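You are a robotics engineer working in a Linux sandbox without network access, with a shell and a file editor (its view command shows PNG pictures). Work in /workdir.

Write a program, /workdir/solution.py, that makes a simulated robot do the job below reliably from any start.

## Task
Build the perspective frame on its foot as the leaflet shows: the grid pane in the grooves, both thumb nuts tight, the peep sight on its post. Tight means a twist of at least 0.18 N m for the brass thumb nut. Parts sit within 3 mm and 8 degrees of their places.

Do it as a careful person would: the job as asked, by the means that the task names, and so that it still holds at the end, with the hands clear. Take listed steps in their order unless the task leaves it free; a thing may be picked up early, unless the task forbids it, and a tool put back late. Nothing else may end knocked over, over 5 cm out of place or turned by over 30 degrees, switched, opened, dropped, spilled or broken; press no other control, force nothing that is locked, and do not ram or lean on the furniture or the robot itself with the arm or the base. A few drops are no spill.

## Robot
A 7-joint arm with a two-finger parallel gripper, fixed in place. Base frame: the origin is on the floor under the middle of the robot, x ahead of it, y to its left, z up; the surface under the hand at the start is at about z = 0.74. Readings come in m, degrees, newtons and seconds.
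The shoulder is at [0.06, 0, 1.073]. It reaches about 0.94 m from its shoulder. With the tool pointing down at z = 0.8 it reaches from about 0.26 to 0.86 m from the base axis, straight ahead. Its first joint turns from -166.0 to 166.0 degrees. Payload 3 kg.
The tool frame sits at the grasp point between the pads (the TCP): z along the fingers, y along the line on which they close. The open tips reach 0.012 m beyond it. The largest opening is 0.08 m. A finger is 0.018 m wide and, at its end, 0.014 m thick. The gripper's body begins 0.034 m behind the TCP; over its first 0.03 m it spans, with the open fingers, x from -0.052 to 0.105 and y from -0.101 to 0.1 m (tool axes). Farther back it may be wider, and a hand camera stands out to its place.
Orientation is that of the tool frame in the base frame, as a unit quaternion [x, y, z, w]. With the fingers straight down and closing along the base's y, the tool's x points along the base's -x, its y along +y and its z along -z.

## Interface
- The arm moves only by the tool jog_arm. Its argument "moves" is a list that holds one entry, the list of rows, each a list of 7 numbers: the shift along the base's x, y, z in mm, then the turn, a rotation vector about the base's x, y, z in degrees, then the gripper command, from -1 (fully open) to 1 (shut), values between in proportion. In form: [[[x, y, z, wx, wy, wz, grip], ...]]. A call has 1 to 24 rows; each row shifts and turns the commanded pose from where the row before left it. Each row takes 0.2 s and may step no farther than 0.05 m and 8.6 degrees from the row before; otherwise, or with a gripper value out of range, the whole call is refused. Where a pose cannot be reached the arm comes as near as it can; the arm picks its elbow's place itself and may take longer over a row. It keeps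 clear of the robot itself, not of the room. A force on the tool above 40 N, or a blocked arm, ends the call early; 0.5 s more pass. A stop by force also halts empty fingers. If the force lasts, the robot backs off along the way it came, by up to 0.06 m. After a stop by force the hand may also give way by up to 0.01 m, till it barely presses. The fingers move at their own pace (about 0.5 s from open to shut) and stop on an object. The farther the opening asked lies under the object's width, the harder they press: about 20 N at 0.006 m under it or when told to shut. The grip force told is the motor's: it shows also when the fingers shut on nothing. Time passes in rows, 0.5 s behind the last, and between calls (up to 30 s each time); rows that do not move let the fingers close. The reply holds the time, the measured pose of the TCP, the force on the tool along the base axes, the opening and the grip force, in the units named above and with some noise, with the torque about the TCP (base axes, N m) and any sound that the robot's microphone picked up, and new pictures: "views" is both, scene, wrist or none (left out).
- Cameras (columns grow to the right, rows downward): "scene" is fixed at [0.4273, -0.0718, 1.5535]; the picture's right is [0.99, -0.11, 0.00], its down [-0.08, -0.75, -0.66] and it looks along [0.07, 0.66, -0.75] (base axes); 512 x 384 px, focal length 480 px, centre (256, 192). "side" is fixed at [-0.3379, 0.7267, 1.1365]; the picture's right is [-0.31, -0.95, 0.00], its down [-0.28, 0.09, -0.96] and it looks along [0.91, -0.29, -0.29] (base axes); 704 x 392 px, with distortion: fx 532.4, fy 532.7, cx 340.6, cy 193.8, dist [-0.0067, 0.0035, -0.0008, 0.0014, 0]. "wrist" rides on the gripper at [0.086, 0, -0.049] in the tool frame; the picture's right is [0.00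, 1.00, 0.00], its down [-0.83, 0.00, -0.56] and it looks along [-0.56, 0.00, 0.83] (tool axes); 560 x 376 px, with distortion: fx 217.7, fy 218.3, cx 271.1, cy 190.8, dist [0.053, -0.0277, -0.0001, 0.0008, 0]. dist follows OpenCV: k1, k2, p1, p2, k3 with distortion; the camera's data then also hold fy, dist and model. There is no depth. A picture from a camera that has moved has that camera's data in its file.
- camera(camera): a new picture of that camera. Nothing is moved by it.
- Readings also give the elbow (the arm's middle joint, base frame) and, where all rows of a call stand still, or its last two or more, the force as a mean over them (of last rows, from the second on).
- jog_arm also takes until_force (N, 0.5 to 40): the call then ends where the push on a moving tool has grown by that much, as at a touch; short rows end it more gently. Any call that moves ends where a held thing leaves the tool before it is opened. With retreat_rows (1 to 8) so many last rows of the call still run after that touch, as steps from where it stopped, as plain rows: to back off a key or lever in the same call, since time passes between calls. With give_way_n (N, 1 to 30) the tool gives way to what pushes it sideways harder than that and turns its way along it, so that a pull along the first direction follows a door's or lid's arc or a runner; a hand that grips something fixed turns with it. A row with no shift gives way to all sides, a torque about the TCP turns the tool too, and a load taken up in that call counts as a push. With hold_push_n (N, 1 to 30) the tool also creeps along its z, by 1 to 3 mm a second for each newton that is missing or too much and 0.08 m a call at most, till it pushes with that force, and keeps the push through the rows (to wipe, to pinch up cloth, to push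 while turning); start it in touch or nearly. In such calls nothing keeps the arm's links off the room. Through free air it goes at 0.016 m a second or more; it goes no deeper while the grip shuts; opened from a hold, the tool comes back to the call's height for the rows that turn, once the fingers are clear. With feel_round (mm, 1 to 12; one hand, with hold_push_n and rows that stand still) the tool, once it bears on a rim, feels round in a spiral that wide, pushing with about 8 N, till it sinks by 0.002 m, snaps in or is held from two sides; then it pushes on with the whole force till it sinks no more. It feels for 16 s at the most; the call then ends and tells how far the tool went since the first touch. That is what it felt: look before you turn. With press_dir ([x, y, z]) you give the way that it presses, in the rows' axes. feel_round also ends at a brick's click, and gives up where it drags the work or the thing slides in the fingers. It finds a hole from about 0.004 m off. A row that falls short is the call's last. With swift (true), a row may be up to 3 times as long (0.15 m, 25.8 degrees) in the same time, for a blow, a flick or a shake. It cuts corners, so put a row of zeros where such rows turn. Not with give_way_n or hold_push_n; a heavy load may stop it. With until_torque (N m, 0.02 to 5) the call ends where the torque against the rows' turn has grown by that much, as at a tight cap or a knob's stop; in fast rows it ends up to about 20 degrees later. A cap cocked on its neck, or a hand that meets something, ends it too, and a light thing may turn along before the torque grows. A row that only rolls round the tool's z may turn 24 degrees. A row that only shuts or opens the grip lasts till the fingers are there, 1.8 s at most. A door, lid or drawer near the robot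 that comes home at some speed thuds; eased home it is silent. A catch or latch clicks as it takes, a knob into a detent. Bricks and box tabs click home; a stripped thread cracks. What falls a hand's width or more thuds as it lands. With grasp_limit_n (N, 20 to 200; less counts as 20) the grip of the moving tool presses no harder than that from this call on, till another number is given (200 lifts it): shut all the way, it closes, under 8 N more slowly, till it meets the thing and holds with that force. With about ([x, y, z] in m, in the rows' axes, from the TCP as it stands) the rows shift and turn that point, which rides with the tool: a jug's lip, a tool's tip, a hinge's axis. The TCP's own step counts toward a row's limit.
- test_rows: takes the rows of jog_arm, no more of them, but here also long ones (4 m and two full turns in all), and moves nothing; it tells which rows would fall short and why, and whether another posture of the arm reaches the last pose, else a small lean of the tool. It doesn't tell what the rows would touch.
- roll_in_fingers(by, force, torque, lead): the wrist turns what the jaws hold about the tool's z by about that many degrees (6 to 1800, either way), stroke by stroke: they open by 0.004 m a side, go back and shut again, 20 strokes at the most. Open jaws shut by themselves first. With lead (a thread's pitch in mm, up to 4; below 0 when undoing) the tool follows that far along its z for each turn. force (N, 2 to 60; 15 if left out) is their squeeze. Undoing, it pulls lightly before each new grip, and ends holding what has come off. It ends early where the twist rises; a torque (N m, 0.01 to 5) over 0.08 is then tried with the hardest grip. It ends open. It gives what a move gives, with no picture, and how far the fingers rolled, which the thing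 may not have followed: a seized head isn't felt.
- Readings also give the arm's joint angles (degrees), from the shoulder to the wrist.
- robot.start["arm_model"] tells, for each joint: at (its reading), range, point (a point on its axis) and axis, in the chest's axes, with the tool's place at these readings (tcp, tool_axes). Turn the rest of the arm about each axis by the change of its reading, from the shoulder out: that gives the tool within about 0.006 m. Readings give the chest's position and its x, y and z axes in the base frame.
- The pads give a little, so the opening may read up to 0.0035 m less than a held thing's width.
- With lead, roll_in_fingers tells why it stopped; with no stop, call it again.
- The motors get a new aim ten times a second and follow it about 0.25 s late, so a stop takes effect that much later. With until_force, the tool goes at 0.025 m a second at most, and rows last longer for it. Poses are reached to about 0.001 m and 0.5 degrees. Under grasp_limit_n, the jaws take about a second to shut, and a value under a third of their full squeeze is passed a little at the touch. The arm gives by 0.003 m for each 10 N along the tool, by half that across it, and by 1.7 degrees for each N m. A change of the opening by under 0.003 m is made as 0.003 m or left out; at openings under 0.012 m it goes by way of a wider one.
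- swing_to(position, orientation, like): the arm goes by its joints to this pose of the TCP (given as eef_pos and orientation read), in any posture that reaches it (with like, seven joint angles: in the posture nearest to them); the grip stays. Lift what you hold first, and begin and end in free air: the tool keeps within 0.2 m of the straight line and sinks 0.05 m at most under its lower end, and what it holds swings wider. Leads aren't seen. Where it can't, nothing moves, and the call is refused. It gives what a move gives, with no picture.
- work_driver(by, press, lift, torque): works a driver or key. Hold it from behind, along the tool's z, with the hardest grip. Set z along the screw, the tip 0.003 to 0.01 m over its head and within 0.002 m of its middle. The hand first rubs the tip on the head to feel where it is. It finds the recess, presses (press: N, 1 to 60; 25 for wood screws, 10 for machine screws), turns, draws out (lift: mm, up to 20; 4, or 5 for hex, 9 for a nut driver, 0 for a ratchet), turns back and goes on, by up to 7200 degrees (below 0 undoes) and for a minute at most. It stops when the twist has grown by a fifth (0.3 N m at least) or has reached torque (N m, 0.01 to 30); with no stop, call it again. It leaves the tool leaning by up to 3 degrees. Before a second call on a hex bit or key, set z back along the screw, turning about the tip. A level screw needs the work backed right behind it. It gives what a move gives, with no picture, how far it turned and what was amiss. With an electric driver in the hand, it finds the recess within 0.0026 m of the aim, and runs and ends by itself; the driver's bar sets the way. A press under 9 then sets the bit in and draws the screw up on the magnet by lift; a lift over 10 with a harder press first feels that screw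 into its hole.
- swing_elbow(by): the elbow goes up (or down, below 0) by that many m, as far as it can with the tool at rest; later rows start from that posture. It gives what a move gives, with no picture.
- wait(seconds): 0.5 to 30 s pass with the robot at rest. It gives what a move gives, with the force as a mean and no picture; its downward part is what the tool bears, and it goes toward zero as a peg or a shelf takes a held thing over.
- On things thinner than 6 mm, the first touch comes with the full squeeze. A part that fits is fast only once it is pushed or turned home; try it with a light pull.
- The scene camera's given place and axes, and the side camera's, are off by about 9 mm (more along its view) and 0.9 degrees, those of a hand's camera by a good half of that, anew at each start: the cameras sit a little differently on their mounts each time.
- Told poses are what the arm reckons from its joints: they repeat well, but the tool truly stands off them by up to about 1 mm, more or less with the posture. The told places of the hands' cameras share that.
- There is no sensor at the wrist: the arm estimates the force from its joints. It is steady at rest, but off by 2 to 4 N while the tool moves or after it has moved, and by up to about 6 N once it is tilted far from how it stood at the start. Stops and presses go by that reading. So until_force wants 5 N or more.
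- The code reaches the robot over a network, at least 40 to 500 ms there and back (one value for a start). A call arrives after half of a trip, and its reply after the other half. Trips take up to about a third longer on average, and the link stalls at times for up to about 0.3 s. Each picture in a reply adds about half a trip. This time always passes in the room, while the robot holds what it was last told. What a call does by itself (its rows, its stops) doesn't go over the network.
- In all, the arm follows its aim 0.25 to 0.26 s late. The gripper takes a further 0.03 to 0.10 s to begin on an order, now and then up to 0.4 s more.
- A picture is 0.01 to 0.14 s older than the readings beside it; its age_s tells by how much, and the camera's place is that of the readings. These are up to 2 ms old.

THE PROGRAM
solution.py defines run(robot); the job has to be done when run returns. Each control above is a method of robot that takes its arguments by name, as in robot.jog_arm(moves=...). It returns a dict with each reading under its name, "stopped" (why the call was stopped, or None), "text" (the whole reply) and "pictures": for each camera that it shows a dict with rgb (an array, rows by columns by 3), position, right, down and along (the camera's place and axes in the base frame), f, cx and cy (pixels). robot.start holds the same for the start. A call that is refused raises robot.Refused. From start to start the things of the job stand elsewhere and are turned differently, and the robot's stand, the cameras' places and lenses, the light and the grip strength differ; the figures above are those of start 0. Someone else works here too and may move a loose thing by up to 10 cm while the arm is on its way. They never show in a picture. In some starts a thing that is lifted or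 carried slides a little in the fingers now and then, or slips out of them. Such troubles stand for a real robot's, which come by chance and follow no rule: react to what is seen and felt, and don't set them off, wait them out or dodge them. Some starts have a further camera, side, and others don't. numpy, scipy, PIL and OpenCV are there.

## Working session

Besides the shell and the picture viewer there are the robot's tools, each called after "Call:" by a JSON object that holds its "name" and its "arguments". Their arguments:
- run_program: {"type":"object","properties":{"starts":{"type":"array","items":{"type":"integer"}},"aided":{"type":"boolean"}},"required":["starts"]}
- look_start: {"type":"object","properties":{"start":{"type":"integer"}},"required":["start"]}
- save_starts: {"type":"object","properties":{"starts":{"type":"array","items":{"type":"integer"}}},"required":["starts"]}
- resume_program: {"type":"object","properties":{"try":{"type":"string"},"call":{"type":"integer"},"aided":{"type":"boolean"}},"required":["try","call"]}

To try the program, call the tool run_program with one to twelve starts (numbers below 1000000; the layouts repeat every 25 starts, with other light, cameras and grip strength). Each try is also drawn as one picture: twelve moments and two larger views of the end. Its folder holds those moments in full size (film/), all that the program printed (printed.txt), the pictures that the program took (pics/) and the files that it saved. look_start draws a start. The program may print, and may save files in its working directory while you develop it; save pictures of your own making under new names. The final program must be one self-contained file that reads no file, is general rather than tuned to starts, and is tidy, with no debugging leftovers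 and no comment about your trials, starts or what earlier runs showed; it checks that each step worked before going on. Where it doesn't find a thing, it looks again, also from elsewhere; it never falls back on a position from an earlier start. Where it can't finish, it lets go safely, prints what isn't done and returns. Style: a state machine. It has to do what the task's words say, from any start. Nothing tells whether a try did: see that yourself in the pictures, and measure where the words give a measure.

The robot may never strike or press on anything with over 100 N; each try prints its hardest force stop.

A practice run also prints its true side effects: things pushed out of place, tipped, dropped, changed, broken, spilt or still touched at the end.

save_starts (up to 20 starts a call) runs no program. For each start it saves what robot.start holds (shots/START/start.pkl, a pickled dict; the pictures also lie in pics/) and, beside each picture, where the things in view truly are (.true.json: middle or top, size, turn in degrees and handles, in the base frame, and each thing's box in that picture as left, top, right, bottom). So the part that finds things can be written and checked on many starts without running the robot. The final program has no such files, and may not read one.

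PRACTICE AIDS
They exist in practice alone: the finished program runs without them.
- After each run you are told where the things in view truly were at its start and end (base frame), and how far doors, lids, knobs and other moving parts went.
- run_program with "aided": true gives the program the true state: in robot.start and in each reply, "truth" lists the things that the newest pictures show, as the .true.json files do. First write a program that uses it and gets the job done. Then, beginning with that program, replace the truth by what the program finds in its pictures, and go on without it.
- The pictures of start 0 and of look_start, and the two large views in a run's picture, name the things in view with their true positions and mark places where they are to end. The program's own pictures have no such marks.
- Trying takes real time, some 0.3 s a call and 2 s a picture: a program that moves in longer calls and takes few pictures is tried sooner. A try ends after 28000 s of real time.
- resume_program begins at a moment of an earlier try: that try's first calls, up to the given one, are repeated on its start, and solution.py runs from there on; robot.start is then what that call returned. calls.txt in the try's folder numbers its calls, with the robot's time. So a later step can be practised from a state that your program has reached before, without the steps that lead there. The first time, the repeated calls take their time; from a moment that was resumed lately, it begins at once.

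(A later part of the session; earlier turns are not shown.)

```bash
cd /workdir && cat src/d_arm.py && cat src/e_plan.py
```

```text
# --------------------------------------------------------------------------------------
# The arm: its joints, and the moves that it is asked to make
# --------------------------------------------------------------------------------------
UPPER_ARM = np.array([0.0825, 0.0, 0.316])
FOREARM = np.array([-0.0825, 0.0, 0.384])
WRIST_OFFSET = 0.088
HAND_LENGTH = 0.207
FULL_OPENING = 0.08


def about(axis, angles):
    """A stack of rotation matrices, one for each angle (radians)."""
    return Rotation.from_rotvec(np.asarray(angles)[:, None] * axis).as_matrix()


def roll_bend_roll(rotations):
    return np.c_[np.arctan2(rotations[:, 1, 2], rotations[:, 0, 2]),
                 np.arccos(np.clip(rotations[:, 2, 2], -1, 1)),
                 np.arctan2(rotations[:, 2, 1], -rotations[:, 2, 0])]


class Linkage:
    """Forward and inverse kinematics for stacks of poses. Joint angles are in degrees."""

    def __init__(self, start):
        model = start["arm_model"]
        self.shoulder = np.array(start["chest position"]) + model["point"][0]
        self.low, self.high = np.array(model["range"]).T

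    def forward(self, joints):
        """The tool poses, elbows and wrists at these joint angles."""
        q = np.radians(np.atleast_2d(joints)).T
        upper = about(Z, q[0]) @ about(Y, q[1]) @ about(Z, q[2])
        lower = upper @ about(Y, q[3])
        hand = lower @ about(Z, q[4]) @ about(Y, q[5])
        elbow = self.shoulder + upper @ UPPER_ARM
        wrist = elbow + lower @ FOREARM
        tools = np.tile(np.eye(4), (len(wrist), 1, 1))
        tools[:, :3, :3] = hand @ about(Z, q[6])
        tools[:, :3, 3] = wrist + hand @ [-WRIST_OFFSET, 0, HAND_LENGTH]
        return tools, elbow, wrist

    def solve(self, tools, swivel=0.0):
        """Joint angles with the elbow swung out by swivel, and how far the wrist is from the shoulder."""
        fingers = tools[:, :3, 2]
        hub = tools[:, :3, 3] - HAND_LENGTH * fingers - self.shoulder
        first, second = np.linalg.norm(UPPER_ARM), np.linalg.norm(FOREARM)
        kinks = math.atan2(UPPER_ARM[0], UPPER_ARM[2]), math.atan2(-FOREARM[0], FOREARM[2])
        along = hub
        for _ in range(6):
            outward = unit(along - np.sum(along * fingers, 1)[:, None] * fingers)
            wrist = hub - WRIST_OFFSET * outward
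            stretch = np.linalg.norm(wrist, axis=1)
            bend = np.arccos(np.clip((stretch ** 2 - first ** 2 - second ** 2) / (2 * first * second), -1, 1))
            lift = np.arccos(wrist[:, 2] / stretch) - kinks[0]
            lift -= np.arctan2(second * np.sin(bend), first + second * np.cos(bend))
            heading = np.arctan2(wrist[:, 1], wrist[:, 0])
            upper = about(unit(wrist), np.radians(swivel + 0 * bend)) @ about(Z, heading) @ about(Y, lift)
            lower = upper @ about(Y, bend + sum(kinks))
            along = lower[:, :, 2]
        base = roll_bend_roll(upper)
        backward = np.cos(base[:, 0] - heading) < 0
        base[backward] = base[backward] * [1, -1, 1] - np.pi * np.sign(base[backward]) * [1, 0, 1]
        joints = np.degrees(np.c_[base, bend + sum(kinks), roll_bend_roll(lower.transpose(0, 2, 1) @ tools[:, :3, :3])])
        middle = (self.low[6] + self.high[6]) / 2
        joints[:, 6] = (joints[:, 6] - middle + 180) % 360 + middle - 180
        settled = np.abs(np.sum(along * np.cross(outward, fingers), 1)) < 0.02
        return joints, np.where(settled, stretch, np.inf)

    def strain(self, joints, stretch):
        """How awkward these postures are: 0 is at ease, infinity is out of reach."""
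        room = np.minimum(joints - self.low, self.high - joints).min(1)
        strain = np.maximum(0, (stretch - 0.695) / 0.011) ** 2 + np.maximum(0, (18 - room) / 10) ** 2
        strain += np.maximum(0, (35 - joints[:, 5]) / 15) ** 2 + np.maximum(0, (np.abs(joints[:, 4]) - 100) / 40) ** 2
        return np.where((stretch < 0.7175) & (room > 3) & (joints[:, 5] > 14), strain, np.inf)

    def posture(self, tools):
        """The easiest posture for each tool pose, and its strain."""
        tools = np.reshape(tools, (-1, 4, 4))
        joints, stretch = self.solve(tools)
        strain = self.strain(joints, stretch)
        cramped = np.flatnonzero((strain > 1) & (stretch < 0.705))
        for swivel in (30, -30, 55, -55) if len(cramped) else ():
            other, reach = self.solve(tools[cramped], swivel)
            cost = self.strain(other, reach) + abs(swivel) / 25
            better = cost < strain[cramped]
            joints[cramped[better]], strain[cramped[better]] = other[better], cost[better]
        return joints, strain


class Arm:
    """Moves the tool. Every move is reckoned from the measured pose, so errors never pile up."""

    ROW_SHIFT = 0.045
    ROW_TURN = 8.3
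    ROWS = 24
    MOST_LAG = spread(1.2, 1.2, 0.7, 0.7)

    def __init__(self, robot):
        self.robot = robot
        self.linkage = Linkage(robot.start)
        self.squeeze = -1.0
        self.lag = np.zeros(6)
        self.read(robot.start)

    def read(self, reply):
        self.reply = reply
        self.pose = pose(reply["eef_pos"], Rotation.from_quat(reply["orientation"]).as_matrix())
        self.joints = np.array(reply["joint angles"], float)
        self.force = np.array(reply["ft_force"], float)
        self.torque = np.array(reply["ft_torque"], float)
        self.opening = reply["opening"]
        self.stopped = reply["stopped"]
        DEBUG.reply(self)  # DEBUG
        return not self.stopped

    def jog(self, rows, **options):
        """Runs rows of (shift in mm, turn in degrees). True if they all ran."""
        rows = [[float(value) for value in row[:6]] + [self.squeeze] for row in rows]
        for first in range(0, len(rows), self.ROWS):
            if not self.read(self.robot.jog_arm(moves=[rows[first:first + self.ROWS]], **options)):
                return False
        return True

    def rows(self, start, goal, pace=ROW_SHIFT):
        way = goal[:3, 3] - start[:3, 3]
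        twist = np.degrees(rotation_vector(goal @ inverse(start)))
        count = max(1, math.ceil(max(np.linalg.norm(way) / pace, np.linalg.norm(twist) / self.ROW_TURN)))
        return [np.r_[way / MM, twist] / count] * count

    def move(self, goal, pace=ROW_SHIFT, **options):
        return self.jog(self.rows(self.pose, goal, pace), **options)

    def creep(self, goal, **options):
        """A move that makes up for the lag seen in the one before it, which went the same way."""
        aim = pose(goal[:3, 3] - self.lag[:3], cv2.Rodrigues(-self.lag[3:])[0] @ goal[:3, :3])
        arrived = self.move(aim, **options)
        if arrived:
            lag = np.r_[self.pose[:3, 3] - aim[:3, 3], rotation_vector(self.pose @ inverse(aim))]
            self.lag = np.clip(lag, -self.MOST_LAG, self.MOST_LAG)
        DEBUG.say('      miss', DEBUG.B[:3, :3].T @ (self.pose[:3, 3] - goal[:3, 3]) * 1000, DEBUG.B[:3, :3].T @ np.degrees(rotation_vector(self.pose @ inverse(goal))), 'lag', DEBUG.B[:3, :3].T @ self.lag[:3] * 1000, DEBUG.B[:3, :3].T @ np.degrees(self.lag[3:]))  # DEBUG
        return arrived

    def rest(self, **options):
        return self.jog([np.zeros(6)], **options)

    def grip(self, opening):
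        self.squeeze = float(np.clip(1 - 2 * opening / FULL_OPENING, -1, 1))
        self.rest()

    def swing(self, goal, joints):
        self.lag = np.zeros(6)
        try:
            return self.read(self.robot.swing_to(position=goal[:3, 3].tolist(), like=joints.tolist(),
                                                 orientation=Rotation.from_matrix(goal[:3, :3]).as_quat().tolist()))
        except self.robot.Refused:
            return False


# --------------------------------------------------------------------------------------
# Planning: which grasp, where to set a part down for a better one, and which way to go
# --------------------------------------------------------------------------------------
HOVER = 15 * MM
APPROACH = 45 * MM
STROKE = 100
PALM_POINTS = PALM.skin(7 * MM)
PARKING = [(x, y) for x in (-70, 0, 70) for y in (-25, -62)] + [(x, y) for x in (-200, 200) for y in (-100, -30)]
PARKING += [(x, -230) for x in (-150, 0, 150)]
TOPPLES = {NUT: 30, RAIL: 48, SILL: 45, SIGHT: 7}


@functools.lru_cache(maxsize=None)
def finger_points(opening):
    return finger_shape(opening).skin(2.5 * MM)


class Grasps:
    """Ways to hold a kind of part: tool poses in its axes, jaw widths, and how poor a hold each gives."""

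    def __init__(self, kind):
        poses, widths = [], []
        for axis, width, points in kind.grips:
            pointing = Y if abs(axis[2]) > 0.5 else -Z
            for closing, pitch in itertools.product((axis, -axis), np.arange(0, 360, 7.5)):
                axes = np.c_[np.cross(closing, pointing), closing, pointing] @ turn(Y, pitch)[:3, :3]
                for point, back in itertools.product(points, (0, 3, 6, 9)):
                    poses.append(pose((point - back * axes[:, 2]) * MM, axes))
                    widths.append(width * MM)
        poses, widths = np.array(poses), np.array(widths)
        pad = np.stack(np.meshgrid(np.arange(-8, 9, 2), 0, np.arange(-8, 12, 2)), -1).reshape(-1, 3) * MM
        area = np.min([4 * kind.shape.holds(carry(poses, pad + side * (widths[:, None, None] / 2 - 0.8 * MM) * Y)).sum(1)
                       for side in (1, -1)], 0)
        middle = carry(inverse(poses), kind.shape.middle[None])[:, 0]
        costs = 2 * (1 - area / area.max()) + 100 / np.maximum(area, 1) + np.linalg.norm(middle, axis=1) / 0.05
        self.poses, self.widths, self.costs = (values[area >= 36] for values in (poses, widths, costs))


grasps_of = functools.lru_cache(maxsize=None)(Grasps)


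def withdrawal(tool):
    """The way, as near to straight up as may be, by which open fingers leave a part without touching it."""
    return unit(Z - tool[2, 1] * tool[:3, 1])


class Planner:
    """Plans for one part, or for the empty hand, among the other things as they stand now."""

    def __init__(self, linkage, bench, part=None):
        self.linkage, self.bench = linkage, bench
        self.kind = part and part.kind
        self.relief = Relief(bench.board, bench.things(part))

    def effort(self, tools, lift):
        """How hard it is to bring the tool down to these poses from lift above; infinite if it can't be done."""
        efforts = np.full(len(tools), np.inf)
        able = np.flatnonzero(slant(tools) < 72)
        able = able[self.relief.gaps(carry(tools[able], PALM.hull)).min(1, initial=1) > 4 * MM]
        if len(able):
            raised = tools[able]
            raised[:, 2, 3] += np.broadcast_to(lift, len(tools))[able]
            (low, low_strain), (high, high_strain) = self.linkage.posture(tools[able]), self.linkage.posture(raised)
            smooth = np.abs(low[:, 6] - high[:, 6]) < 100
            efforts[able] = np.where(smooth, low_strain + high_strain + (slant(raised) / 22) ** 2, np.inf)
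        return efforts

    def hand_clear(self, tools, opening):
        return (self.relief.gaps(carry(tools, finger_points(opening)), 1).min() > 0.8 * MM
                and self.relief.gaps(carry(tools, PALM_POINTS), 5).min() > 4 * MM)

    def open_to(self, tool, place, width, spares=(18, 12, 7)):
        """The opening with which the hand can come to, or leave, the part at this place; None if there is none."""
        way = np.array([pose(withdrawal(tool) * back * MM) @ tool for back in (0, 8, 18, 30, 45)])
        skin = None
        for spare in spares:
            opening = round(width + spare * MM, 3)
            if self.hand_clear(way[::2], opening):
                if skin is None:
                    skin = carry(inverse(way) @ place, self.kind.skin).reshape(-1, 3)
                    skin = skin[(skin[:, 2] < 15 * MM) & (np.abs(skin[:, 1]) < 0.11)]
                    if PALM.holds(skin, 2 * MM).any():
                        return None
                if not finger_shape(opening).holds(skin, 1.5 * MM).any():
                    return opening
        return None

    def within_reach(self, tool):
        """The pose, drawn towards the shoulder as far as it takes to reach it, and its posture; None if it can't be."""
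        inward = unit((self.linkage.shoulder - tool[:3, 3]) * [1, 1, 0])
        tools = np.array([pose(inward * way * MM) @ tool for way in range(0, 151, 10)])
        joints, strain = self.linkage.posture(tools)
        index = np.argmin(strain + np.arange(len(tools)) / 2)
        return (tools[index], joints[index]) if np.isfinite(strain[index]) else None

    def free(self, tools, cloud, berth):
        return self.relief.gaps(carry(tools, cloud), berth).min() > berth * MM / 2

    def route(self, start, joints, goal, load):
        """A way to the goal: straight up, a swing of the joints, straight down. load: points that ride along.

        Returns the poses before and after the swing and the posture after it, or None.
        """
        cloud = np.vstack([PALM_POINTS[::2], finger_points(FULL_OPENING)[::9], finger_points(0.02)[::9], load])
        goal_joints, strain = self.linkage.posture(goal)
        if not np.isfinite(strain[0]):
            return None
        rises = (0, 0.03, 0.07, 0.12, 0.18, 0.25)
        ends = [[(end, posture) if rise == 0 else self.within_reach(shift(z=rise) @ end) for rise in rises]
                for end, posture in ((start, joints), (goal, goal_joints[0]))]
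        for first, last in sorted(itertools.product(range(len(rises)), repeat=2), key=sum):
            if not ends[0][first] or not ends[1][last]:
                continue
            (top, top_joints), (over, over_joints) = ends[0][first], ends[1][last]
            if max(abs(top_joints[6] - joints[6]), abs(over_joints[6] - goal_joints[0, 6])) > 100:
                continue
            swing = self.linkage.forward(np.linspace(top_joints, over_joints, 25))[0]
            legs = [np.linspace(low, high, 12)[2:] for low, high in ((start, top), (goal, over))]
            if self.free(swing, cloud, 16) and all(self.free(leg, cloud, 2) for leg in legs):
                return top, over, over_joints
        return None

    def viewpoints(self, point, count, seen_from=()):
        """Tool poses from which the camera has a clear view of the point, from sides as different as may be."""
        tools = np.array([pose(point) @ turn(Z, heading) @ turn(Y, pitch) @ POINTING_DOWN @ shift(z=-distance * MM)
                          for heading in range(0, 360, 20) for pitch in (15, -5, -22) for distance in (100, 150)])
        eyes = (tools @ CAMERA_MOUNT)[:, :3, 3]
        rays = point + np.linspace(0.15, 1, 30)[:, None, None] * (eyes - point)
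        costs = self.effort(tools, 0) + np.linalg.norm(eyes - point, axis=1) / 0.05 + 8 * (self.relief.gaps(rays, 5).min(0) < 0)
        costs[self.relief.gaps(carry(tools, np.vstack([PALM_POINTS[::2], finger_points(FULL_OPENING)[::9]])), 16).min(1) < HOVER] = np.inf
        directions, used, chosen = unit(eyes - point), [unit(eye - point) for eye in seen_from], []
        for _ in range(count):
            total = costs + sum(12 * ramp(directions @ direction, 0.5, 1) for direction in used)
            if np.isfinite(total.min()):
                chosen.append(tools[total.argmin()])
                used.append(directions[total.argmin()])
        return chosen

    def lift(self, place):
        """How far the part has to rise from this place to be free of its holder."""
        return HOVER - min(0, self.relief.gaps(carry(place, self.kind.skin), 3).min())

    def seatings(self, seat, holds, leans=(0,)):
        """For each hold: the effort of seating the part, by twin and lean, and the tool poses down in the seat."""
        options = list(itertools.product(self.kind.twins, leans))
        efforts, tools = [], []
        for twin, lean in options:
            tools.append(self.bench.foot @ seat.course(0, lean) @ twin @ holds)
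            effort = self.effort(tools[-1], seat.depth + HOVER) + 2.5 * lean
            bottom = carry(inverse(twin @ holds), np.zeros((1, 3)))[:, 0]
            view = np.abs(np.sum(unit(bottom - CAMERA_MOUNT[:3, 3]) * tools[-1][:, 2, :3], 1))
            efforts.append(effort + 4 * ramp(view, 0.93, 0.99) * (self.kind in (STILE, POST)))
            if self.kind is NUT:
                efforts[-1] += self.screwing(tools[-1], seat)
        return options, np.array(efforts), np.array(tools)

    def screwing(self, tools, seat):
        """What it adds that a nut can be turned from these poses: about the tool's axis if that is within reach."""
        upright = self.effort((self.bench.foot @ seat.place @ POINTING_DOWN)[None] @ np.array([np.eye(4), HALF_TURN]), 0.03)
        if upright.min() < 6:
            return np.where(slant(tools) < 4, 0, np.inf)
        axis = self.bench.foot @ seat.place
        return self.effort(axis @ turn(Z, -STROKE) @ inverse(axis) @ tools, 0) + np.where(slant(tools) < 33, 0, np.inf)

    def seating(self, seat, hold, width):
        """The easiest way to seat a part that is held like this: (effort, twin, lean, opening), or None."""
        options, efforts, tools = self.seatings(seat, hold[None], leans_of(seat))
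        for index in np.argsort(efforts[:, 0])[:np.isfinite(efforts).sum()]:
            opening = self.open_to(tools[index, 0], tools[index, 0] @ inverse(hold), width, (10, 7, 15))
            if opening:
                return (efforts[index, 0], *options[index], opening)
        return None

    @functools.lru_cache(maxsize=None)
    def seating_efforts(self, seat):
        """The least effort of seating the part with each of its grasps, not counting close shaves."""
        return self.seatings(seat, grasps_of(self.kind).poses, leans_of(seat))[1].min(0)

    def pickings(self, place, further):
        """Ways to pick the part up at this place, easiest first: (effort, grasp number, tool pose, opening).

        further is what each grasp will cost afterwards.
        """
        grasps = grasps_of(self.kind)
        useful = np.flatnonzero(np.isfinite(further))
        rolls = (0, 4, -4, 8, -8, 13, -13)
        tools = np.vstack([place @ grasps.poses[useful] @ turn(X, roll) for roll in rolls])
        efforts = self.effort(tools, max(APPROACH, self.lift(place))) + np.ravel([(grasps.costs + further)[useful] + abs(roll) for roll in rolls])
        for index in np.argsort(efforts)[:min(600, np.isfinite(efforts).sum())]:
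            number = useful[index % len(useful)]
            opening = further[number] < np.inf and self.open_to(tools[index], place, grasps.widths[number])
            if opening:
                yield efforts[index], number, tools[index], opening

    def direct_picking(self, place, seat):
        """The easiest picking from which the part can go straight to its seat, or None."""
        grasps, efforts = grasps_of(self.kind), self.seating_efforts(seat)
        for picking in self.pickings(place, efforts):
            number = picking[1]
            if self.seating(seat, grasps.poses[number], grasps.widths[number]):
                return picking
            efforts[number] = np.inf
        return None

    @functools.lru_cache(maxsize=None)
    def parking_places(self):
        """Steady poses of the part on free, level patches."""
        places = np.array([self.bench.board @ spot(x, y, 0, heading) @ rest @ pose(-self.kind.shape.middle)
                           for x, y in PARKING for heading in range(0, 360, 30) for rest in self.kind.rests])
        places = self.relief.settle(places, self.kind.skin)
        points = carry(places, self.kind.skin)
        floor = points[..., 2].min(1, keepdims=True)
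        level = np.abs(points[..., 2] - self.relief.gaps(points, 10) - floor).max(1) < 1 * MM
        beside_mortise = np.linalg.norm(carry(inverse(self.bench.foot), points)[..., :2] - [0, MORTISE_Y * MM], axis=2).min(1)
        return places[level & ((beside_mortise > 15 * MM) | (self.kind in (SILL, RAIL)))]

    def parkings(self, hold, width, promise):
        """Ways to set down a part that is held like this, easiest first: (effort, place, tool pose, opening).

        promise is what each parking place will cost afterwards. A part that can topple onto its
        place may be let go leaning, or a little above it.
        """
        places = self.parking_places()[np.isfinite(promise)]
        if not len(places):
            return
        closing = places[:, :3, :3] @ hold[:3, 1]
        axes = unit(closing * [1, 1, 0]) if self.kind in (NUT, SIGHT) else places[:, :3, 0]
        centres = stack(carry(places, self.kind.shape.middle[None])[:, 0], np.zeros((len(places), 3)))
        most = TOPPLES.get(self.kind, 0)
        tips = np.unique(np.linspace(-most, most, 7))
        poses = np.vstack([centres @ stack(0 * axes, axes * math.radians(tip)) @ inverse(centres) @ places for tip in tips])
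        tools = self.relief.settle(poses, self.kind.skin) @ hold
        drops = np.maximum(0, 1.5 * MM - self.relief.gaps(carry(tools, finger_shape(round(width + 7 * MM, 3)).hull), 2).min(1))
        tools[:, 2, 3] += drops
        efforts = self.effort(tools, 30 * MM) + np.ravel([promise[np.isfinite(promise)] + abs(tip) / 10 for tip in tips])
        efforts += np.where(drops <= (12 * MM if most > 20 else 0), drops / (2 * MM), np.inf)
        for index in np.argsort(efforts)[:min(40, np.isfinite(efforts).sum())]:
            opening = self.open_to(tools[index], tools[index] @ inverse(hold), width, (12, 7))
            if opening:
                yield efforts[index], places[index % len(places)], tools[index], opening

    @functools.lru_cache(maxsize=None)
    def promise(self, seat):
        """Roughly what it costs to take the part to its seat from each parking place."""
        grasps, places = grasps_of(self.kind), self.parking_places()
        costs = self.seating_efforts(seat) + grasps.costs
        best = np.argsort(costs)[:np.isfinite(costs).sum()]
        best = best[::1 + len(best) // 150]
        tools = (places[:, None] @ grasps.poses[best]).reshape(-1, 4, 4)
        efforts = self.effort(tools, HOVER)
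        efforts[self.relief.gaps(carry(tools, finger_shape(0.04).hull)).min(1) < 1 * MM] = np.inf
        return (efforts.reshape(len(places), -1) + costs[best]).min(1, initial=np.inf)

    def parking(self, seat, hold, width):
        """The easiest way to set the part down where it can be taken straight to its seat, or None."""
        promise = self.promise(seat)
        for parking in itertools.islice(self.parkings(hold, width, promise), 8):
            if self.direct_picking(parking[1], seat):
                return parking
        return None

    def picking(self, place, seat):
        """The easiest picking that leads to the seat, by way of a parking place if that is much easier."""
        grasps = grasps_of(self.kind)
        best = self.direct_picking(place, seat)
        tried = []
        for effort, number, tool, opening in self.pickings(place, np.zeros(len(grasps.poses))):
            if (best and best[0] < effort + 12) or len(tried) == 24:
                break
            hold = grasps.poses[number]
            if all(np.abs(hold[:3, :3] - other).max() > 0.1 for other in tried):
                tried.append(hold[:3, :3])
                parking = self.parking(seat, hold, grasps.widths[number])
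                if parking and (not best or effort + parking[0] + 8 < best[0]):
                    best = effort + parking[0] + 8, number, tool, opening
                    DEBUG.via = parking  # DEBUG
        return best


def leans_of(seat):
    return (0, 1.5, 3, 4.5, 6, 7.5) if seat.guide else (0,)
```

```bash
cd /workdir && cat src/f_job.py && cat dbg.py off.py build.sh
```

```text
# --------------------------------------------------------------------------------------
# The job, as a state machine. Each state does one thing, checks it, and names the next state
# --------------------------------------------------------------------------------------
SURVEY_VIEWS = [(-110, -70, 250, 10, 0), (-250, -110, 250, 90, 12), (-130, -40, 250, 175, 0), (0, -70, 240, 235, 18),
                (70, -40, 240, 180, 12), (280, -100, 240, 165, 0), (230, -120, 240, 90, 15), (0, -130, 240, 90, -18),
                (130, -90, 240, 10, 0)]
FOUND = 0.48
TIGHT = 0.25


class Setback(Exception):
    """A step did not go as it should."""


class Part:
    def __init__(self, kind):
        self.kind = kind
        self.place = None
        self.seat = None
        self.pictures = []


class Bench:
    """Where everything is believed to be. A part whose place is None is in the hand, or not found yet."""

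    def __init__(self):
        self.board = self.foot = None
        self.parts = [Part(kind) for kind in (STILE, STILE, PANE, POST, SILL, RAIL, NUT, NUT, SIGHT)]

    def things(self, without=None):
        things = [(BOARD, self.board), (FOOT, self.foot), (ROOM, self.board)]
        return things + [(part.kind.shape, part.place) for part in self.parts if part is not without and part.place is not None]

    def move_foot(self, foot):
        for part in self.parts:
            if part.seat:
                part.place = foot @ inverse(self.foot) @ part.place
        self.foot = foot


class Job:
    def __init__(self, robot):
        self.robot = robot
        self.arm = Arm(robot)
        self.bench = Bench()
        self.seats = leaflet_steps()
        self.mount, self.pale = CAMERA_MOUNT, None
        self.seat = self.part = self.hold = self.width = None
        self.tries = collections.Counter()

    def run(self):
        state = self.survey
        while state:
            DEBUG.state(self, state)  # DEBUG
            try:
                state = state()
            except (Setback, self.robot.Refused) as setback:
                DEBUG.say('SETBACK', setback)  # DEBUG
                self.tries[self.seat] += 1
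                state = self.recover if self.tries[self.seat] < 3 else None

    # ---- moving and looking ----
    def planner(self, part=None):
        return Planner(self.arm.linkage, self.bench, part)

    def check_hold(self):
        if self.hold is not None and self.arm.opening < self.width - max(2 * MM, min(5 * MM, self.width / 2)):
            self.hold = None
            raise Setback(f"the {self.part.kind.name} slipped out of the fingers")

    def expect(self, arrived):
        self.check_hold()
        if not arrived:
            raise Setback(f"the hand was stopped: {self.arm.stopped}")

    def travel(self, goal):
        """Takes the hand, and what it holds, to the goal over everything in the way."""
        arm = self.arm
        load = np.zeros((0, 3)) if self.hold is None else carry(inverse(self.hold), self.part.kind.skin)
        way = offset(arm.pose, goal)
        if np.linalg.norm(way[:3]) > 12 * MM or np.linalg.norm(way[3:]) > 0.1:
            route = self.planner().route(arm.pose, arm.joints, goal, load)
            if route is None:
                raise Setback("no free way")
            top, over, joints = route
            if top is not arm.pose:
                self.expect(arm.move(top))
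            self.expect(arm.swing(over, joints))
            if over is goal:
                return
        self.expect(arm.move(goal))

    def look(self):
        self.arm.rest(views="wrist")
        self.check_hold()
        DEBUG.picture(self)  # DEBUG
        return Picture(self.arm.reply["pictures"]["wrist"], self.arm, self.mount)

    def look_from(self, tools):
        pictures = []
        for tool in tools:
            self.travel(tool)
            pictures.append(self.look())
        return pictures

    def overview(self):
        planner = self.planner()
        views = [planner.within_reach(self.bench.board @ spot(x, y, z, heading) @ turn(Y, pitch) @ POINTING_DOWN)
                 for x, y, z, heading, pitch in SURVEY_VIEWS]
        return self.look_from([view[0] for view in views if view])

    def search(self, part, pictures):
        """Looks for the part in these pictures: where it was, in its holder, then anywhere."""
        bench, kind = self.bench, part.kind
        things = bench.things(part)
        guesses = [] if part.place is None else [part.place]
        taken = [other.place[:3, 3] for other in bench.parts if other is not part and other.place is not None]
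        guesses += [bench.board @ holder for holder in HOLDERS.get(kind, ())
                    if all(np.linalg.norm((bench.board @ holder)[:3, 3] - other) > 0.02 for other in taken)]
        part.place, part.pictures = None, pictures
        for guess in guesses if kind in HOLDERS else ():
            fit = Fit(pictures, kind.shape, guess, spread(1.5, 1, 1.5, 3), things)
            DEBUG.say('  holder', kind.name, '%.2f' % fit.support, DEBUG.where(fit.place, kind))  # DEBUG
            if fit.support > 0.55:
                part.place = fit.place
                return True
        fit = kind.colour != "grid" and Search(pictures, kind, self.pale, things, bench.board).best()
        DEBUG.say('  search', kind.name, fit and ('%.2f' % fit.merit, DEBUG.where(fit.place, kind)))  # DEBUG
        if fit and fit.merit > FOUND:
            part.place = fit.place
        return part.place is not None

    def measure_hold(self, picture, doubt):
        """Finds in the picture just how the part sits in the fingers."""
        shape, tool, things = self.part.kind.shape, picture.tool, self.bench.things()
        guess = tool @ inverse(self.hold)
        fit = Fit([picture], shape, guess, doubt, things, (6, 4, 3, 2, 1.5, 1.5), tool)
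        if fit.support < 0.55:
            slips = [shift(x * MM, 0, z * MM) @ turn(Y, pitch) for x, z in ((0, 0), (4, 0), (-4, 0), (0, 4), (0, 8))
                     for pitch in (0, 5, -5, 11, -11, 18, -18, 27, -27)]
            other = max((Fit([picture], shape, tool @ slip @ inverse(self.hold), HOLD_DOUBT * 2, things, (6, 4, 3, 2, 1.5, 1.5), tool)
                         for slip in slips), key=lambda other: other.support)
            if other.support > fit.support + 0.15:
                fit = other
        DEBUG.say('  hold %.2f' % fit.support, DEBUG.step(offset(tool, fit.place @ self.hold)))  # DEBUG
        DEBUG.fit(picture, [(shape, fit.place)])  # DEBUG
        if fit.support > 0.3:
            self.hold = inverse(fit.place) @ tool

    def measure_foot(self, picture):
        bench = self.bench
        screens = [thing for thing in bench.things() if thing[0] is not FOOT]
        if self.hold is not None:
            screens.append((self.part.kind.shape, picture.tool @ inverse(self.hold)))
        fit = Fit([picture], FOOT, bench.foot, spread(0.6, 0.3, 0.05, 0.1), screens, (3, 2, 1.5, 1.5), picture.tool)
        DEBUG.say('  foot %.2f %.0f' % (fit.support, fit.amount), DEBUG.step(offset(bench.foot @ self.seat.place, fit.place @ self.seat.place)))  # DEBUG
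        DEBUG.fit(picture, [(FOOT, fit.place)])  # DEBUG
        if fit.support > 0.5:
            bench.move_foot(fit.place)

    # ---- states ----
    def survey(self):
        arm, bench = self.arm, self.bench
        bench.board = bench.foot = find_board([Picture(self.robot.start["pictures"]["scene"])], arm.linkage.shoulder)
        pictures = self.overview()
        self.mount, bench.board, bench.foot, support = calibrate(pictures, find_board(pictures, arm.linkage.shoulder))
        DEBUG.B = bench.board  # DEBUG
        DEBUG.say('calibration %.2f' % support, DEBUG.step(offset(CAMERA_MOUNT, self.mount)))  # DEBUG
        self.pale = pale_wood(pictures, bench.foot)
        for part in bench.parts:
            self.search(part, pictures)
        return self.choose

    def choose(self):
        done = [part.seat for part in self.bench.parts]
        self.seat = next((seat for seat in self.seats if seat not in done), None)
        if self.seat is None:
            return self.finish
        loose = [part for part in self.bench.parts if part.kind is self.seat.kind and not part.seat]
        self.part = min(loose, key=lambda part: np.inf if part.place is None else np.linalg.norm(part.place[:3, 3] - self.arm.linkage.shoulder))
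        return self.find if self.part.place is None else self.pick

    def find(self):
        """Looks for the part from close by where it was, then from further off."""
        part = self.part
        self.arm.grip(FULL_OPENING)
        if part.place is not None:
            centre = carry(part.place, part.kind.shape.middle)
            if self.search(part, self.look_from(self.planner(part).viewpoints(centre, 3))):
                return self.pick
        if self.search(part, self.overview()):
            return self.pick
        raise Setback(f"the {part.kind.name} is nowhere to be seen")

    def pick(self):
        arm, part, planner = self.arm, self.part, self.planner(self.part)
        picking = planner.picking(part.place, self.seat)
        if picking is None:
            raise Setback(f"no way to grasp the {part.kind.name}")
        effort, number, tool, opening = picking
        grasp, width = inverse(part.place) @ tool, grasps_of(part.kind).widths[number]
        DEBUG.say('  picking %.1f' % effort, DEBUG.where(tool), 'grasp', grasp[:3, 3] * 1000, width, opening)  # DEBUG
        back = pose(withdrawal(tool) * APPROACH)
        self.travel(back @ tool)
        arm.grip(opening)
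        picture = self.look()
        things = self.bench.things(part)
        fit = Fit([picture] + part.pictures, part.kind.shape, part.place, spread(1, 0.5, 1, 2), things, (3, 2, 1.5, 1.5))
        close = Fit([picture], part.kind.shape, fit.place, spread(0.7, 0.3, 0.5, 1), things, (3, 2, 1.5, 1.5))
        DEBUG.say('  refit %.2f %.2f' % (fit.support, close.support), DEBUG.step(offset(part.place, fit.place)), DEBUG.step(offset(fit.place, close.place)))  # DEBUG
        DEBUG.fit(picture, [(part.kind.shape, close.place)])  # DEBUG
        if close.support < 0.35 and len(part.pictures) != 3:
            return self.find
        part.place = close.place if close.support > 0.5 else fit.place
        tool = part.place @ grasp
        arm.lag = np.zeros(6)
        self.expect(arm.creep(pose(withdrawal(tool) * 18 * MM) @ tool))
        self.expect(arm.creep(tool, until_force=10))
        arm.grip(0)
        DEBUG.say('  opening', arm.opening * 1000)  # DEBUG
        if not -4 * MM < arm.opening - width < 4 * MM or arm.opening < 1.5 * MM:
            arm.grip(opening)
            self.expect(arm.move(back @ arm.pose))
            raise Setback(f"the fingers missed the {part.kind.name}")
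        miss = offset(tool, arm.pose) * [1, 0, 1, 0, 1, 0]
        self.hold, self.width = nudge(grasps_of(part.kind).poses[number], miss), arm.opening
        roll = abs(offset(grasps_of(part.kind).poses[number], grasp)[3])
        lift = max(APPROACH, planner.lift(part.place))
        self.origin, part.place = part.place, None
        self.expect(arm.move(shift(z=lift) @ arm.pose, until_force=20))
        self.measure_hold(self.look(), HOLD_DOUBT + [0, 0, 0, roll, 0, 0])
        return self.carry

    def carry(self):
        """Takes the held part to just over its seat, or to a parking place if it can't be seated like this."""
        planner = self.planner(self.part)
        seating = planner.seating(self.seat, self.hold, self.width)
        if seating is None:
            return self.park
        _, self.twin, self.lean, self.release = seating
        DEBUG.say('  seating', seating[0], self.lean, self.release)  # DEBUG
        self.travel(self.aim(self.seat.depth + HOVER))
        return self.insert

    def aim(self, height, aside=(0, 0)):
        return self.bench.foot @ shift(*aside) @ self.seat.course(height, self.lean) @ self.twin @ self.hold

    def height(self):
        return (self.arm.pose - self.aim(0))[2, 3]

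    def park(self):
        arm, part = self.arm, self.part
        parking = self.planner(part).parking(self.seat, self.hold, self.width)
        if parking is None:
            raise Setback(f"no place to set the {part.kind.name} down")
        _, place, tool, opening = parking
        DEBUG.say('  parking', DEBUG.where(tool), DEBUG.where(place, part.kind))  # DEBUG
        self.travel(shift(z=30 * MM) @ tool)
        self.expect(arm.move(shift(z=8 * MM) @ tool))
        arm.move(tool, until_force=6)
        self.let_go(opening)
        part.place = place
        return self.find

    def let_go(self, opening):
        self.hold = None
        self.arm.grip(opening)
        self.expect(self.arm.move(pose(withdrawal(self.arm.pose) * APPROACH) @ self.arm.pose))

    def insert(self):
        arm, seat = self.arm, self.seat
        picture = self.look()
        self.measure_hold(picture, HOLD_DOUBT)
        self.measure_foot(picture)
        arm.lag = np.zeros(6)
        for height in (10, 6, 2):
            self.expect(arm.creep(self.aim(seat.depth + height * MM), until_force=8))
        heights = [h for h in (seat.depth - 6 * MM, seat.depth - 16 * MM, seat.depth / 2) if h > 5 * MM]
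        for height in sorted(heights, reverse=True) + [-3 * MM]:
            if not arm.creep(self.aim(height), until_force=max(7, seat.press)):
                break
        self.check_hold()
        DEBUG.say('  height %.1f' % (self.height() * 1000))  # DEBUG
        if seat.kind is NUT:
            return self.tighten
        if self.height() > 1.5 * MM:
            picture = self.look()
            self.measure_hold(picture, HOLD_DOUBT)
            self.measure_foot(picture)
            arm.jog([np.zeros(6)] * 3, hold_push_n=10, feel_round=2, press_dir=[0, 0, -1])
            DEBUG.say('  felt: height %.1f' % (self.height() * 1000), DEBUG.step(offset(self.aim(self.height()), arm.pose)))  # DEBUG
            if self.height() > 1.5 * MM:
                self.expect(arm.move(shift(z=seat.depth + HOVER - self.height()) @ arm.pose))
                self.tries[seat] += 1
                if self.tries[seat] < 3:
                    return self.insert
                raise Setback(f"{seat.name} does not go in")
        self.let_go(self.release)
        return self.inspect

    def tighten(self):
        arm = self.arm
        self.hold = None
        for _ in range(4):
            arm.read(self.robot.roll_in_fingers(by=1800, force=15, torque=TIGHT, lead=1))
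            DEBUG.say(arm.reply["text"][:600])  # DEBUG
            if "rose to the torque" in arm.reply["text"]:
                break
        self.let_go(self.release)
        return self.inspect

    def inspect(self):
        """Checks in a picture that the part is in its seat."""
        part, bench = self.part, self.bench
        picture = self.look()
        self.measure_foot(picture)
        place = bench.foot @ self.seat.place @ self.twin
        fit = Fit([picture], part.kind.shape, place, spread(1, 1, 1, 2), bench.things())
        DEBUG.say('  inspect %.2f' % fit.support, DEBUG.step(offset(place, fit.place)))  # DEBUG
        DEBUG.fit(picture, [(part.kind.shape, fit.place)])  # DEBUG
        part.place, part.seat = fit.place, self.seat
        return self.choose

    def recover(self):
        if self.hold is not None:
            return self.carry
        self.arm.move(shift(z=30 * MM) @ self.arm.pose, until_force=10)
        return self.find

    def finish(self):
        self.arm.move(shift(z=80 * MM) @ self.arm.pose)
        return None


HOLD_DOUBT = np.r_[np.array([1.2, 0.4, 0.8]) * MM, np.radians([1.0, 2.5, 0.7])]


def run(robot):
    job = Job(robot)
    try:  # DEBUG
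        job.run()  # DEBUG
    finally:  # DEBUG
        DEBUG.save()  # DEBUG
import pickle, time, sys, os
np.set_printoptions(precision=2, suppress=True, linewidth=220)
class DEBUG:
    B = np.eye(4); log = []; verbose = True; out = None; calls = 0; pics = 0; last = {}; fits = []
    @classmethod
    def say(c, *a):
        if c.out is None: c.out = open('debug.txt', 'w')
        print(*a, file=c.out, flush=True)
    @classmethod
    def reply(c, arm):
        c.calls += 1
        if not c.verbose: return
        l = arm.reply; o = inverse(c.B) @ arm.pose; R = c.B[:3, :3].T
        skip = ('time_s','eef_pos','orientation','ft_force','ft_torque','opening','grip_force','joint angles','elbow','chest position','chest axes',"joints allow a turn about the tool's z of",'mean force','stops so far','truth')
        extra = [x[:200] for x in l['text'].split('\n') if x.split(':')[0] not in skip and not x.startswith(('picture','wrist','scene','side'))]
        c.say('   .%d t%.0f' % (c.calls - 1, l['time_s']), (o[:3, 3] * 1000).round(1), 'F', (R @ arm.force).round(1), 'T', R @ arm.torque, 'op %.1f %.0f' % (l['opening'] * 1000, l['grip_force']), 'q', arm.joints.round().astype(int), (l['stopped'] or '')[:90], extra or '')
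    @classmethod
    def step(c, s): return '[%.2f %.2f %.2f | %.2f %.2f %.2f]' % (*(s[:3] * 1000), *np.degrees(s[3:]))
    @classmethod
    def where(c, T, kind=None):
        T = inverse(c.B) @ T; p = T[:3, 3] if kind is None else carry(T, kind.shape.middle)
        return '(%.1f,%.1f,%.1f) z%s x%.0f' % (*(p * 1000), T[:3, 2].round(2), np.degrees(np.arctan2(T[1, 0], T[0, 0])))
    @classmethod
    def state(c, job, state): c.say('==', state.__name__, job.seat and job.seat.name, 'call', c.calls - 1)
    @classmethod
    def picture(c, job):
        r = job.arm.reply; c.pics += 1
        c.log.append(dict(call=c.calls - 1, reply={k: r[k] for k in ('pictures', 'eef_pos', 'orientation', 'opening', 'truth') if k in r}, mount=job.mount, hold=job.hold, seat=job.seat and job.seat.name, board=job.bench.board, foot=job.bench.foot, pale=job.pale, parts=[(p.kind.name, p.place, bool(p.seat)) for p in job.bench.parts], fits=[]))
        if job.pale is not None:
            for t in r.get('truth', []):
                p = carry(inverse(c.B), np.array(t['centre'])) * 1000; old = c.last.setdefault(t['name'], [])
                if 'board' not in t['name'] and all(np.linalg.norm(p - q) > 1.6 for q in old):
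                    old.append(p); c.say('      truth', t['name'], p.round(1), 'yaw %.0f tilt %d' % ((t['yaw'] + 225) % 360 - 180, t['tilt']))
    @classmethod
    def fit(c, picture, things):
        names = {k.shape: k.name for k in (SILL, RAIL, STILE, PANE, NUT, POST, SIGHT)}
        if c.log: c.log[-1]['fits'] += [(names.get(s, 'foot'), T) for s, T in things]
    @classmethod
    def save(c):
        pickle.dump(c.log, open('log.pkl', 'wb'))
import pickle,glob,time,os,sys,types
for f in sorted(glob.glob('/workdir/src/*.py')):
    exec(compile(open(f).read(),f,'exec'))
    if f.endswith('a_geometry.py'): exec(open('/workdir/dbg.py').read())
DEBUG.out=sys.stdout
from vw import sheet,Image
def fake(r): return types.SimpleNamespace(pose=pose(r['eef_pos'],Rotation.from_quat(r['orientation']).as_matrix()),opening=r['opening'])
def pic(r,mount=CAMERA_MOUNT): return Picture(r['pictures']['wrist'],fake(r),mount)
def surveys(): return sorted(glob.glob('/workdir/runs/00[89]_*/log.pkl'))
def draw(p,things,scale=2,gam=0.7,flip=True,crop=None):
    im=cv2.resize((255*(p.rgb/255.)**gam).astype(np.uint8),None,fx=scale,fy=scale,interpolation=cv2.INTER_CUBIC)
    for s,T in things:
        o=Outline(p,s,T,[t for t in things if t[1] is not T or t[0] is not s])
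        if not len(o.shown): continue
        for u,sh in zip((o.lay(T)[1]+0.5)*scale-0.5,o.share): cv2.circle(im,(int(round(u[0]*16)),int(round(u[1]*16))),10,(0,255,0) if sh>0.16 else (255,0,255),-1,cv2.LINE_AA,4)
    if crop is not None:
        c=p.project(np.array(crop[0]))[0]*scale; r=int(crop[1]*scale); im=cv2.getRectSubPix(im,(2*r,2*r),(float(np.clip(round(c[0]),0,im.shape[1]-1)),float(np.clip(round(c[1]),0,im.shape[0]-1))))
    return im[::-1,::-1].copy() if flip else im
#!/bin/bash
cd /workdir
cat src/a_geometry.py dbg.py src/[b-z]_*.py > solution.py && python -c "import solution"
```

```bash
cd /workdir && ls runs runs/010_start19 && tail -n 75 runs/010_start19/debug.txt | cut -c1-330
```

```text
runs:
003_start26
005_start0
006_start0
007_start0
008_start100
008_start101
008_start102
008_start103
008_start104
008_start105
008_start106
008_start107
008_start108
008_start109
008_start110
008_start111
009_start112
009_start113
009_start114
009_start115
009_start116
009_start118
009_start119
009_start120
009_start121
009_start122
009_start123
009_start124
010_start19
010_start6

runs/010_start19:
calls.txt
debug.txt
film
film.png
log.pkl
pics
printed.txt
solution.py
      truth head rail [-235.3   -1.    18.3] yaw 90 tilt 0
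      truth grooved stile [-302.4  -51.3   67.3] yaw 0 tilt 0
      truth grooved stile [-303.3   48.4   67.4] yaw 0 tilt 0
      truth grid pane [239.   89.6  70.3] yaw 0 tilt 0
      truth sight post [199.6  -1.   51.3] yaw 0 tilt 0
      truth peep sight [ 114.2 -154.6   34.3] yaw -80 tilt 0
      truth brass thumb nut [290.   48.6  19.3] yaw 85 tilt 0
      truth brass thumb nut [329.  -65.1  19.3] yaw -177 tilt 0
      truth frame foot [-0.6 -0.6 95.3] yaw 0 tilt 0
      truth perspective frame leaflet [ -1.  263.9 133.4] yaw 0 tilt 0
  refit 0.78 0.77 [0.14 0.43 0.39 | 1.42 0.01 -0.02] [0.56 0.01 0.10 | -0.08 -0.39 -0.03]
   .23 t66 [-170.2  -29.7   45.4] F [ 0.9 -0.4  1.8] T [ 0.   -0.11  0.07] op 44.9 0 q [  62   50    0   87   -2   44 -162]  
      miss [-0.01 -0.43  0.31] [0.12 0.   0.16] lag [-0.01 -0.43  0.31] [0.12 0.   0.16]
   .24 t68 [-169.7  -28.9   25.9] F [1.6 0.9 2. ] T [-0.21  0.11  0.04] op 44.9 0 q [  62   52    0   86   -2   43 -161]  
      miss [ 0.04  0.35 -1.19] [ 0.13  0.   -0.24] lag [ 0.04 -0.09 -0.88] [ 0.25  0.01 -0.08]
   .25 t69 [-169.7  -28.9   25.9] F [1.5 0.9 1.6] T [-0.2   0.11  0.02] op 26.2 41 q [  62   52    0   86   -2   43 -161]  
  opening 26.200000000000003
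   .26 t72 [-169.8  -28.9   71.3] F [ 0.7  1.4 -0.9] T [-0.23 -0.09  0.05] op 26.2 41 q [  61   47    1   88   -3   46 -161]  
   .27 t72 [-169.9  -28.9   71.1] F [ 0.8  1.3 -1.1] T [-0.22 -0.08  0.05] op 26.2 41 q [  61   47    1   88   -3   46 -161]  
      truth lipped sill [-170.3   -0.9   66.3] yaw 90 tilt 0
  hold 0.54 [-0.95 0.35 0.06 | 1.21 -0.01 -0.28]
== carry the sill call 27
== park the sill call 27
  parking (23.7,-11.7,50.7) z[-0.01  0.02 -1.  ] x-150 (0.0,-25.0,45.5) z[0. 0. 1.] x30
   .28 t76 [-169.   -29.5  251.3] F [0.5 1.2 0.2] T [-0.28 -0.06  0.1 ] op 26.2 41 q [  61   32    2   84   -2   64 -162]  
   .29 t82 [ 23.4 -11.7 200.6] F [-0.9  1.5  0.8] T [-0.13 -0.21  0.07] op 26.2 41 q [46 32  0 92  1 55 60]  
   .30 t83 [ 24.2 -11.5  80.9] F [-0.4  0.5 -1.2] T [-0.08 -0.13  0.08] op 26.2 41 q [46 43  0 94  1 42 60]  
   .31 t83 [ 23.8 -11.7  58.8] F [-0.6 -0.8 -0. ] T [ 0.01 -0.25  0.08] op 26.2 41 q [45 46  0 93  1 41 60]  
   .32 t85 [ 23.4 -11.7  51.3] F [-1.1  0.3  0.3] T [ 0.   -0.1   0.15] op 26.2 40 q [45 46  0 92  1 41 60] stopped in row 1: the force on the tool changed by as much as was asked; the commanded pos ["stopped in row 1: the force on the tool changed by as much as was asked; the commanded pose now lies on the row's line, as far al
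   .33 t85 [ 23.4 -11.9  51.3] F [-0.6  0.5 -0.2] T [-0.22 -0.08  0.09] op 38.4 0 q [45 46  0 93  1 40 60]  
   .34 t86 [ 24.5 -12.7  96.5] F [ 0.3  0.  -0.5] T [-0.01 -0.11  0.01] op 38.4 0 q [45 41  0 94  1 43 60]  
== find the sill call 34
   .35 t88 [ 24.3 -12.7  96.8] F [ 1.1 -0.7 -0. ] T [ 0.07 -0.01 -0.01] op 79.9 0 q [46 41  0 94  1 44 60]  
   .36 t90 [ -0.7 -33.9 144.8] F [ 1.   0.3 -0.5] T [-0.12  0.02  0.05] op 79.9 0 q [ 47  32   1 104  -2  40   9]  
   .37 t90 [ -0.7 -33.6 145. ] F [ 1.1  0.3 -0. ] T [-0.11  0.04  0.07] op 79.9 0 q [ 47  32   1 104  -2  40   9]  
      truth lipped sill [ -1.9 -26.1  45.3] yaw -150 tilt 0
   .38 t96 [  1.  -16.7 175.2] F [ 1.6  0.1 -0.1] T [-0.11  0.01  0.05] op 79.9 0 q [  46   36    2   88   -1   60 -172]  
   .39 t96 [  0.6 -16.  145.2] F [0.1 0.6 1.6] T [-0.01 -0.16 -0.02] op 79.9 0 q [  45   39    3   88   -1   58 -172]  
   .40 t97 [  0.7 -16.4 145. ] F [-0.2  1.2  0.9] T [-0.08 -0.16 -0.  ] op 79.9 0 q [  45   39    3   88   -1   58 -172]  
   .41 t100 [ 54.4 -39.5 214.6] F [-0.7  1.4 -0.3] T [-0.34 -0.14  0.17] op 79.9 0 q [ 38  26   1 102  27  52 -98]  
   .42 t101 [ 54.4 -39.3 185.3] F [ 1.3 -0.1 -0.1] T [-0.08  0.08  0.12] op 79.9 0 q [  37   28    2  102   28   49 -100]  
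   .43 t101 [ 54.5 -39.4 184.4] F [2.5 0.6 0.5] T [-0.13  0.17  0.18] op 79.9 0 q [  37   28    2  102   28   49 -100]  
  search sill ('0.69', '(-1.5,-24.8,44.7) z[ 0.06 -0.12 -0.99] x30')
== pick the sill call 43
SETBACK no way to grasp the sill
== recover the sill call 43
   .44 t110 [ 54.3 -39.9 215.3] F [ 0.6  2.5 -1.3] T [-0.43 -0.06  0.23] op 79.9 0 q [ 37  26   2 102  27  52 -98]  
== find the sill call 44
   .45 t110 [ 54.2 -39.9 215. ] F [ 0.6  2.6 -1.1] T [-0.45 -0.06  0.24] op 79.9 0 q [ 37  26   2 102  27  52 -98]  
   .46 t114 [ -2.5 -33.1 143.9] F [0.8 0.4 3.6] T [-0.27  0.06  0.13] op 79.9 0 q [ 47  32   1 104  -2  40   9]  
   .47 t114 [ -2.3 -33.1 144.1] F [0.9 0.1 3.7] T [-0.23  0.06  0.13] op 79.9 0 q [ 47  32   1 104  -2  40   9]  
   .48 t120 [ -1.2 -16.  174.3] F [-0.1  1.1 -1.6] T [-0.18 -0.15  0.1 ] op 79.9 0 q [  45   37    3   88   -1   60 -172]  
   .49 t120 [ -0.3 -16.  144.7] F [0.2 2.1 1. ] T [-0.27 -0.1   0.04] op 79.9 0 q [  45   39    3   88   -2   58 -172]  
   .50 t121 [ -0.2 -16.2 144.5] F [-0.   2.   0.6] T [-0.28 -0.21  0.06] op 79.9 0 q [  45   39    3   88   -1   58 -172]  
   .51 t124 [ 53.2 -39.6 214.1] F [-0.4  0.8 -1.7] T [-0.26 -0.09  0.14] op 79.9 0 q [ 38  26   1 102  28  52 -98]  
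   .52 t124 [ 52.  -39.1 183.3] F [1.1 2.5 1.3] T [-0.42 -0.06  0.29] op 79.9 0 q [  38   29    1  102   28   49 -100]  
   .53 t125 [ 52.3 -39.3 183.1] F [1.  2.3 0.8] T [-0.39 -0.05  0.21] op 79.9 0 q [  38   29    1  102   28   49 -100]  
  search sill ('0.69', '(-1.7,-24.6,44.0) z[ 0.07 -0.12 -0.99] x30')
== pick the sill call 53
SETBACK no way to grasp the sill
== recover the sill call 53
   .54 t131 [ 52.5 -39.4 213.3] F [ 2.2 -0.4 -1.9] T [-0.09  0.17  0.12] op 79.9 0 q [ 38  26   1 102  27  52 -98]  
== find the sill call 54
   .55 t131 [ 52.4 -39.4 213. ] F [ 2.3 -0.1 -1.8] T [-0.11  0.18  0.13] op 79.9 0 q [ 38  26   1 102  27  52 -98]  
   .56 t135 [ -2.3 -33.2 143.9] F [1.1 0.  3.7] T [-0.14  0.06  0.15] op 79.9 0 q [ 48  32   1 104  -2  40   9]  
   .57 t135 [ -2.1 -33.2 144.1] F [1.1 0.  3.7] T [-0.15  0.06  0.15] op 79.9 0 q [ 47  32   1 104  -2  40   9]  
   .58 t140 [ -0.9 -16.1 173.6] F [ 0.4 -0.5 -0.7] T [-0.08 -0.14  0.1 ] op 79.9 0 q [  46   37    2   88   -1   61 -172]  
   .59 t141 [ -1.2 -16.  143.3] F [ 2.4 -1.  -0. ] T [ 0.06  0.09 -0.01] op 79.9 0 q [  45   39    3   88   -1   58 -172]  
   .60 t142 [ -1.3 -16.1 143.4] F [ 2.2 -0.9  0.6] T [ 0.08  0.07 -0.01] op 79.9 0 q [  45   39    3   88   -1   58 -172]  
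   .61 t145 [ 52.9 -39.1 212.8] F [-1.  -0.  -0.7] T [-0.11 -0.12  0.17] op 79.9 0 q [ 38  26   0 102  27  52 -98]  
   .62 t145 [ 52.6 -38.6 184. ] F [-0.1 -0.5  0.8] T [-0.11 -0.15  0.07] op 79.9 0 q [  38   28    2  103   29   49 -100]  
   .63 t146 [ 52.2 -39.3 183.5] F [-0.4 -0.   1.2] T [-0.11 -0.2   0.1 ] op 79.9 0 q [  38   28    2  103   29   49 -100]  
  search sill ('0.70', '(-2.0,-24.6,44.0) z[ 0.07 -0.11 -0.99] x30')
== pick the sill call 63
SETBACK no way to grasp the sill
```

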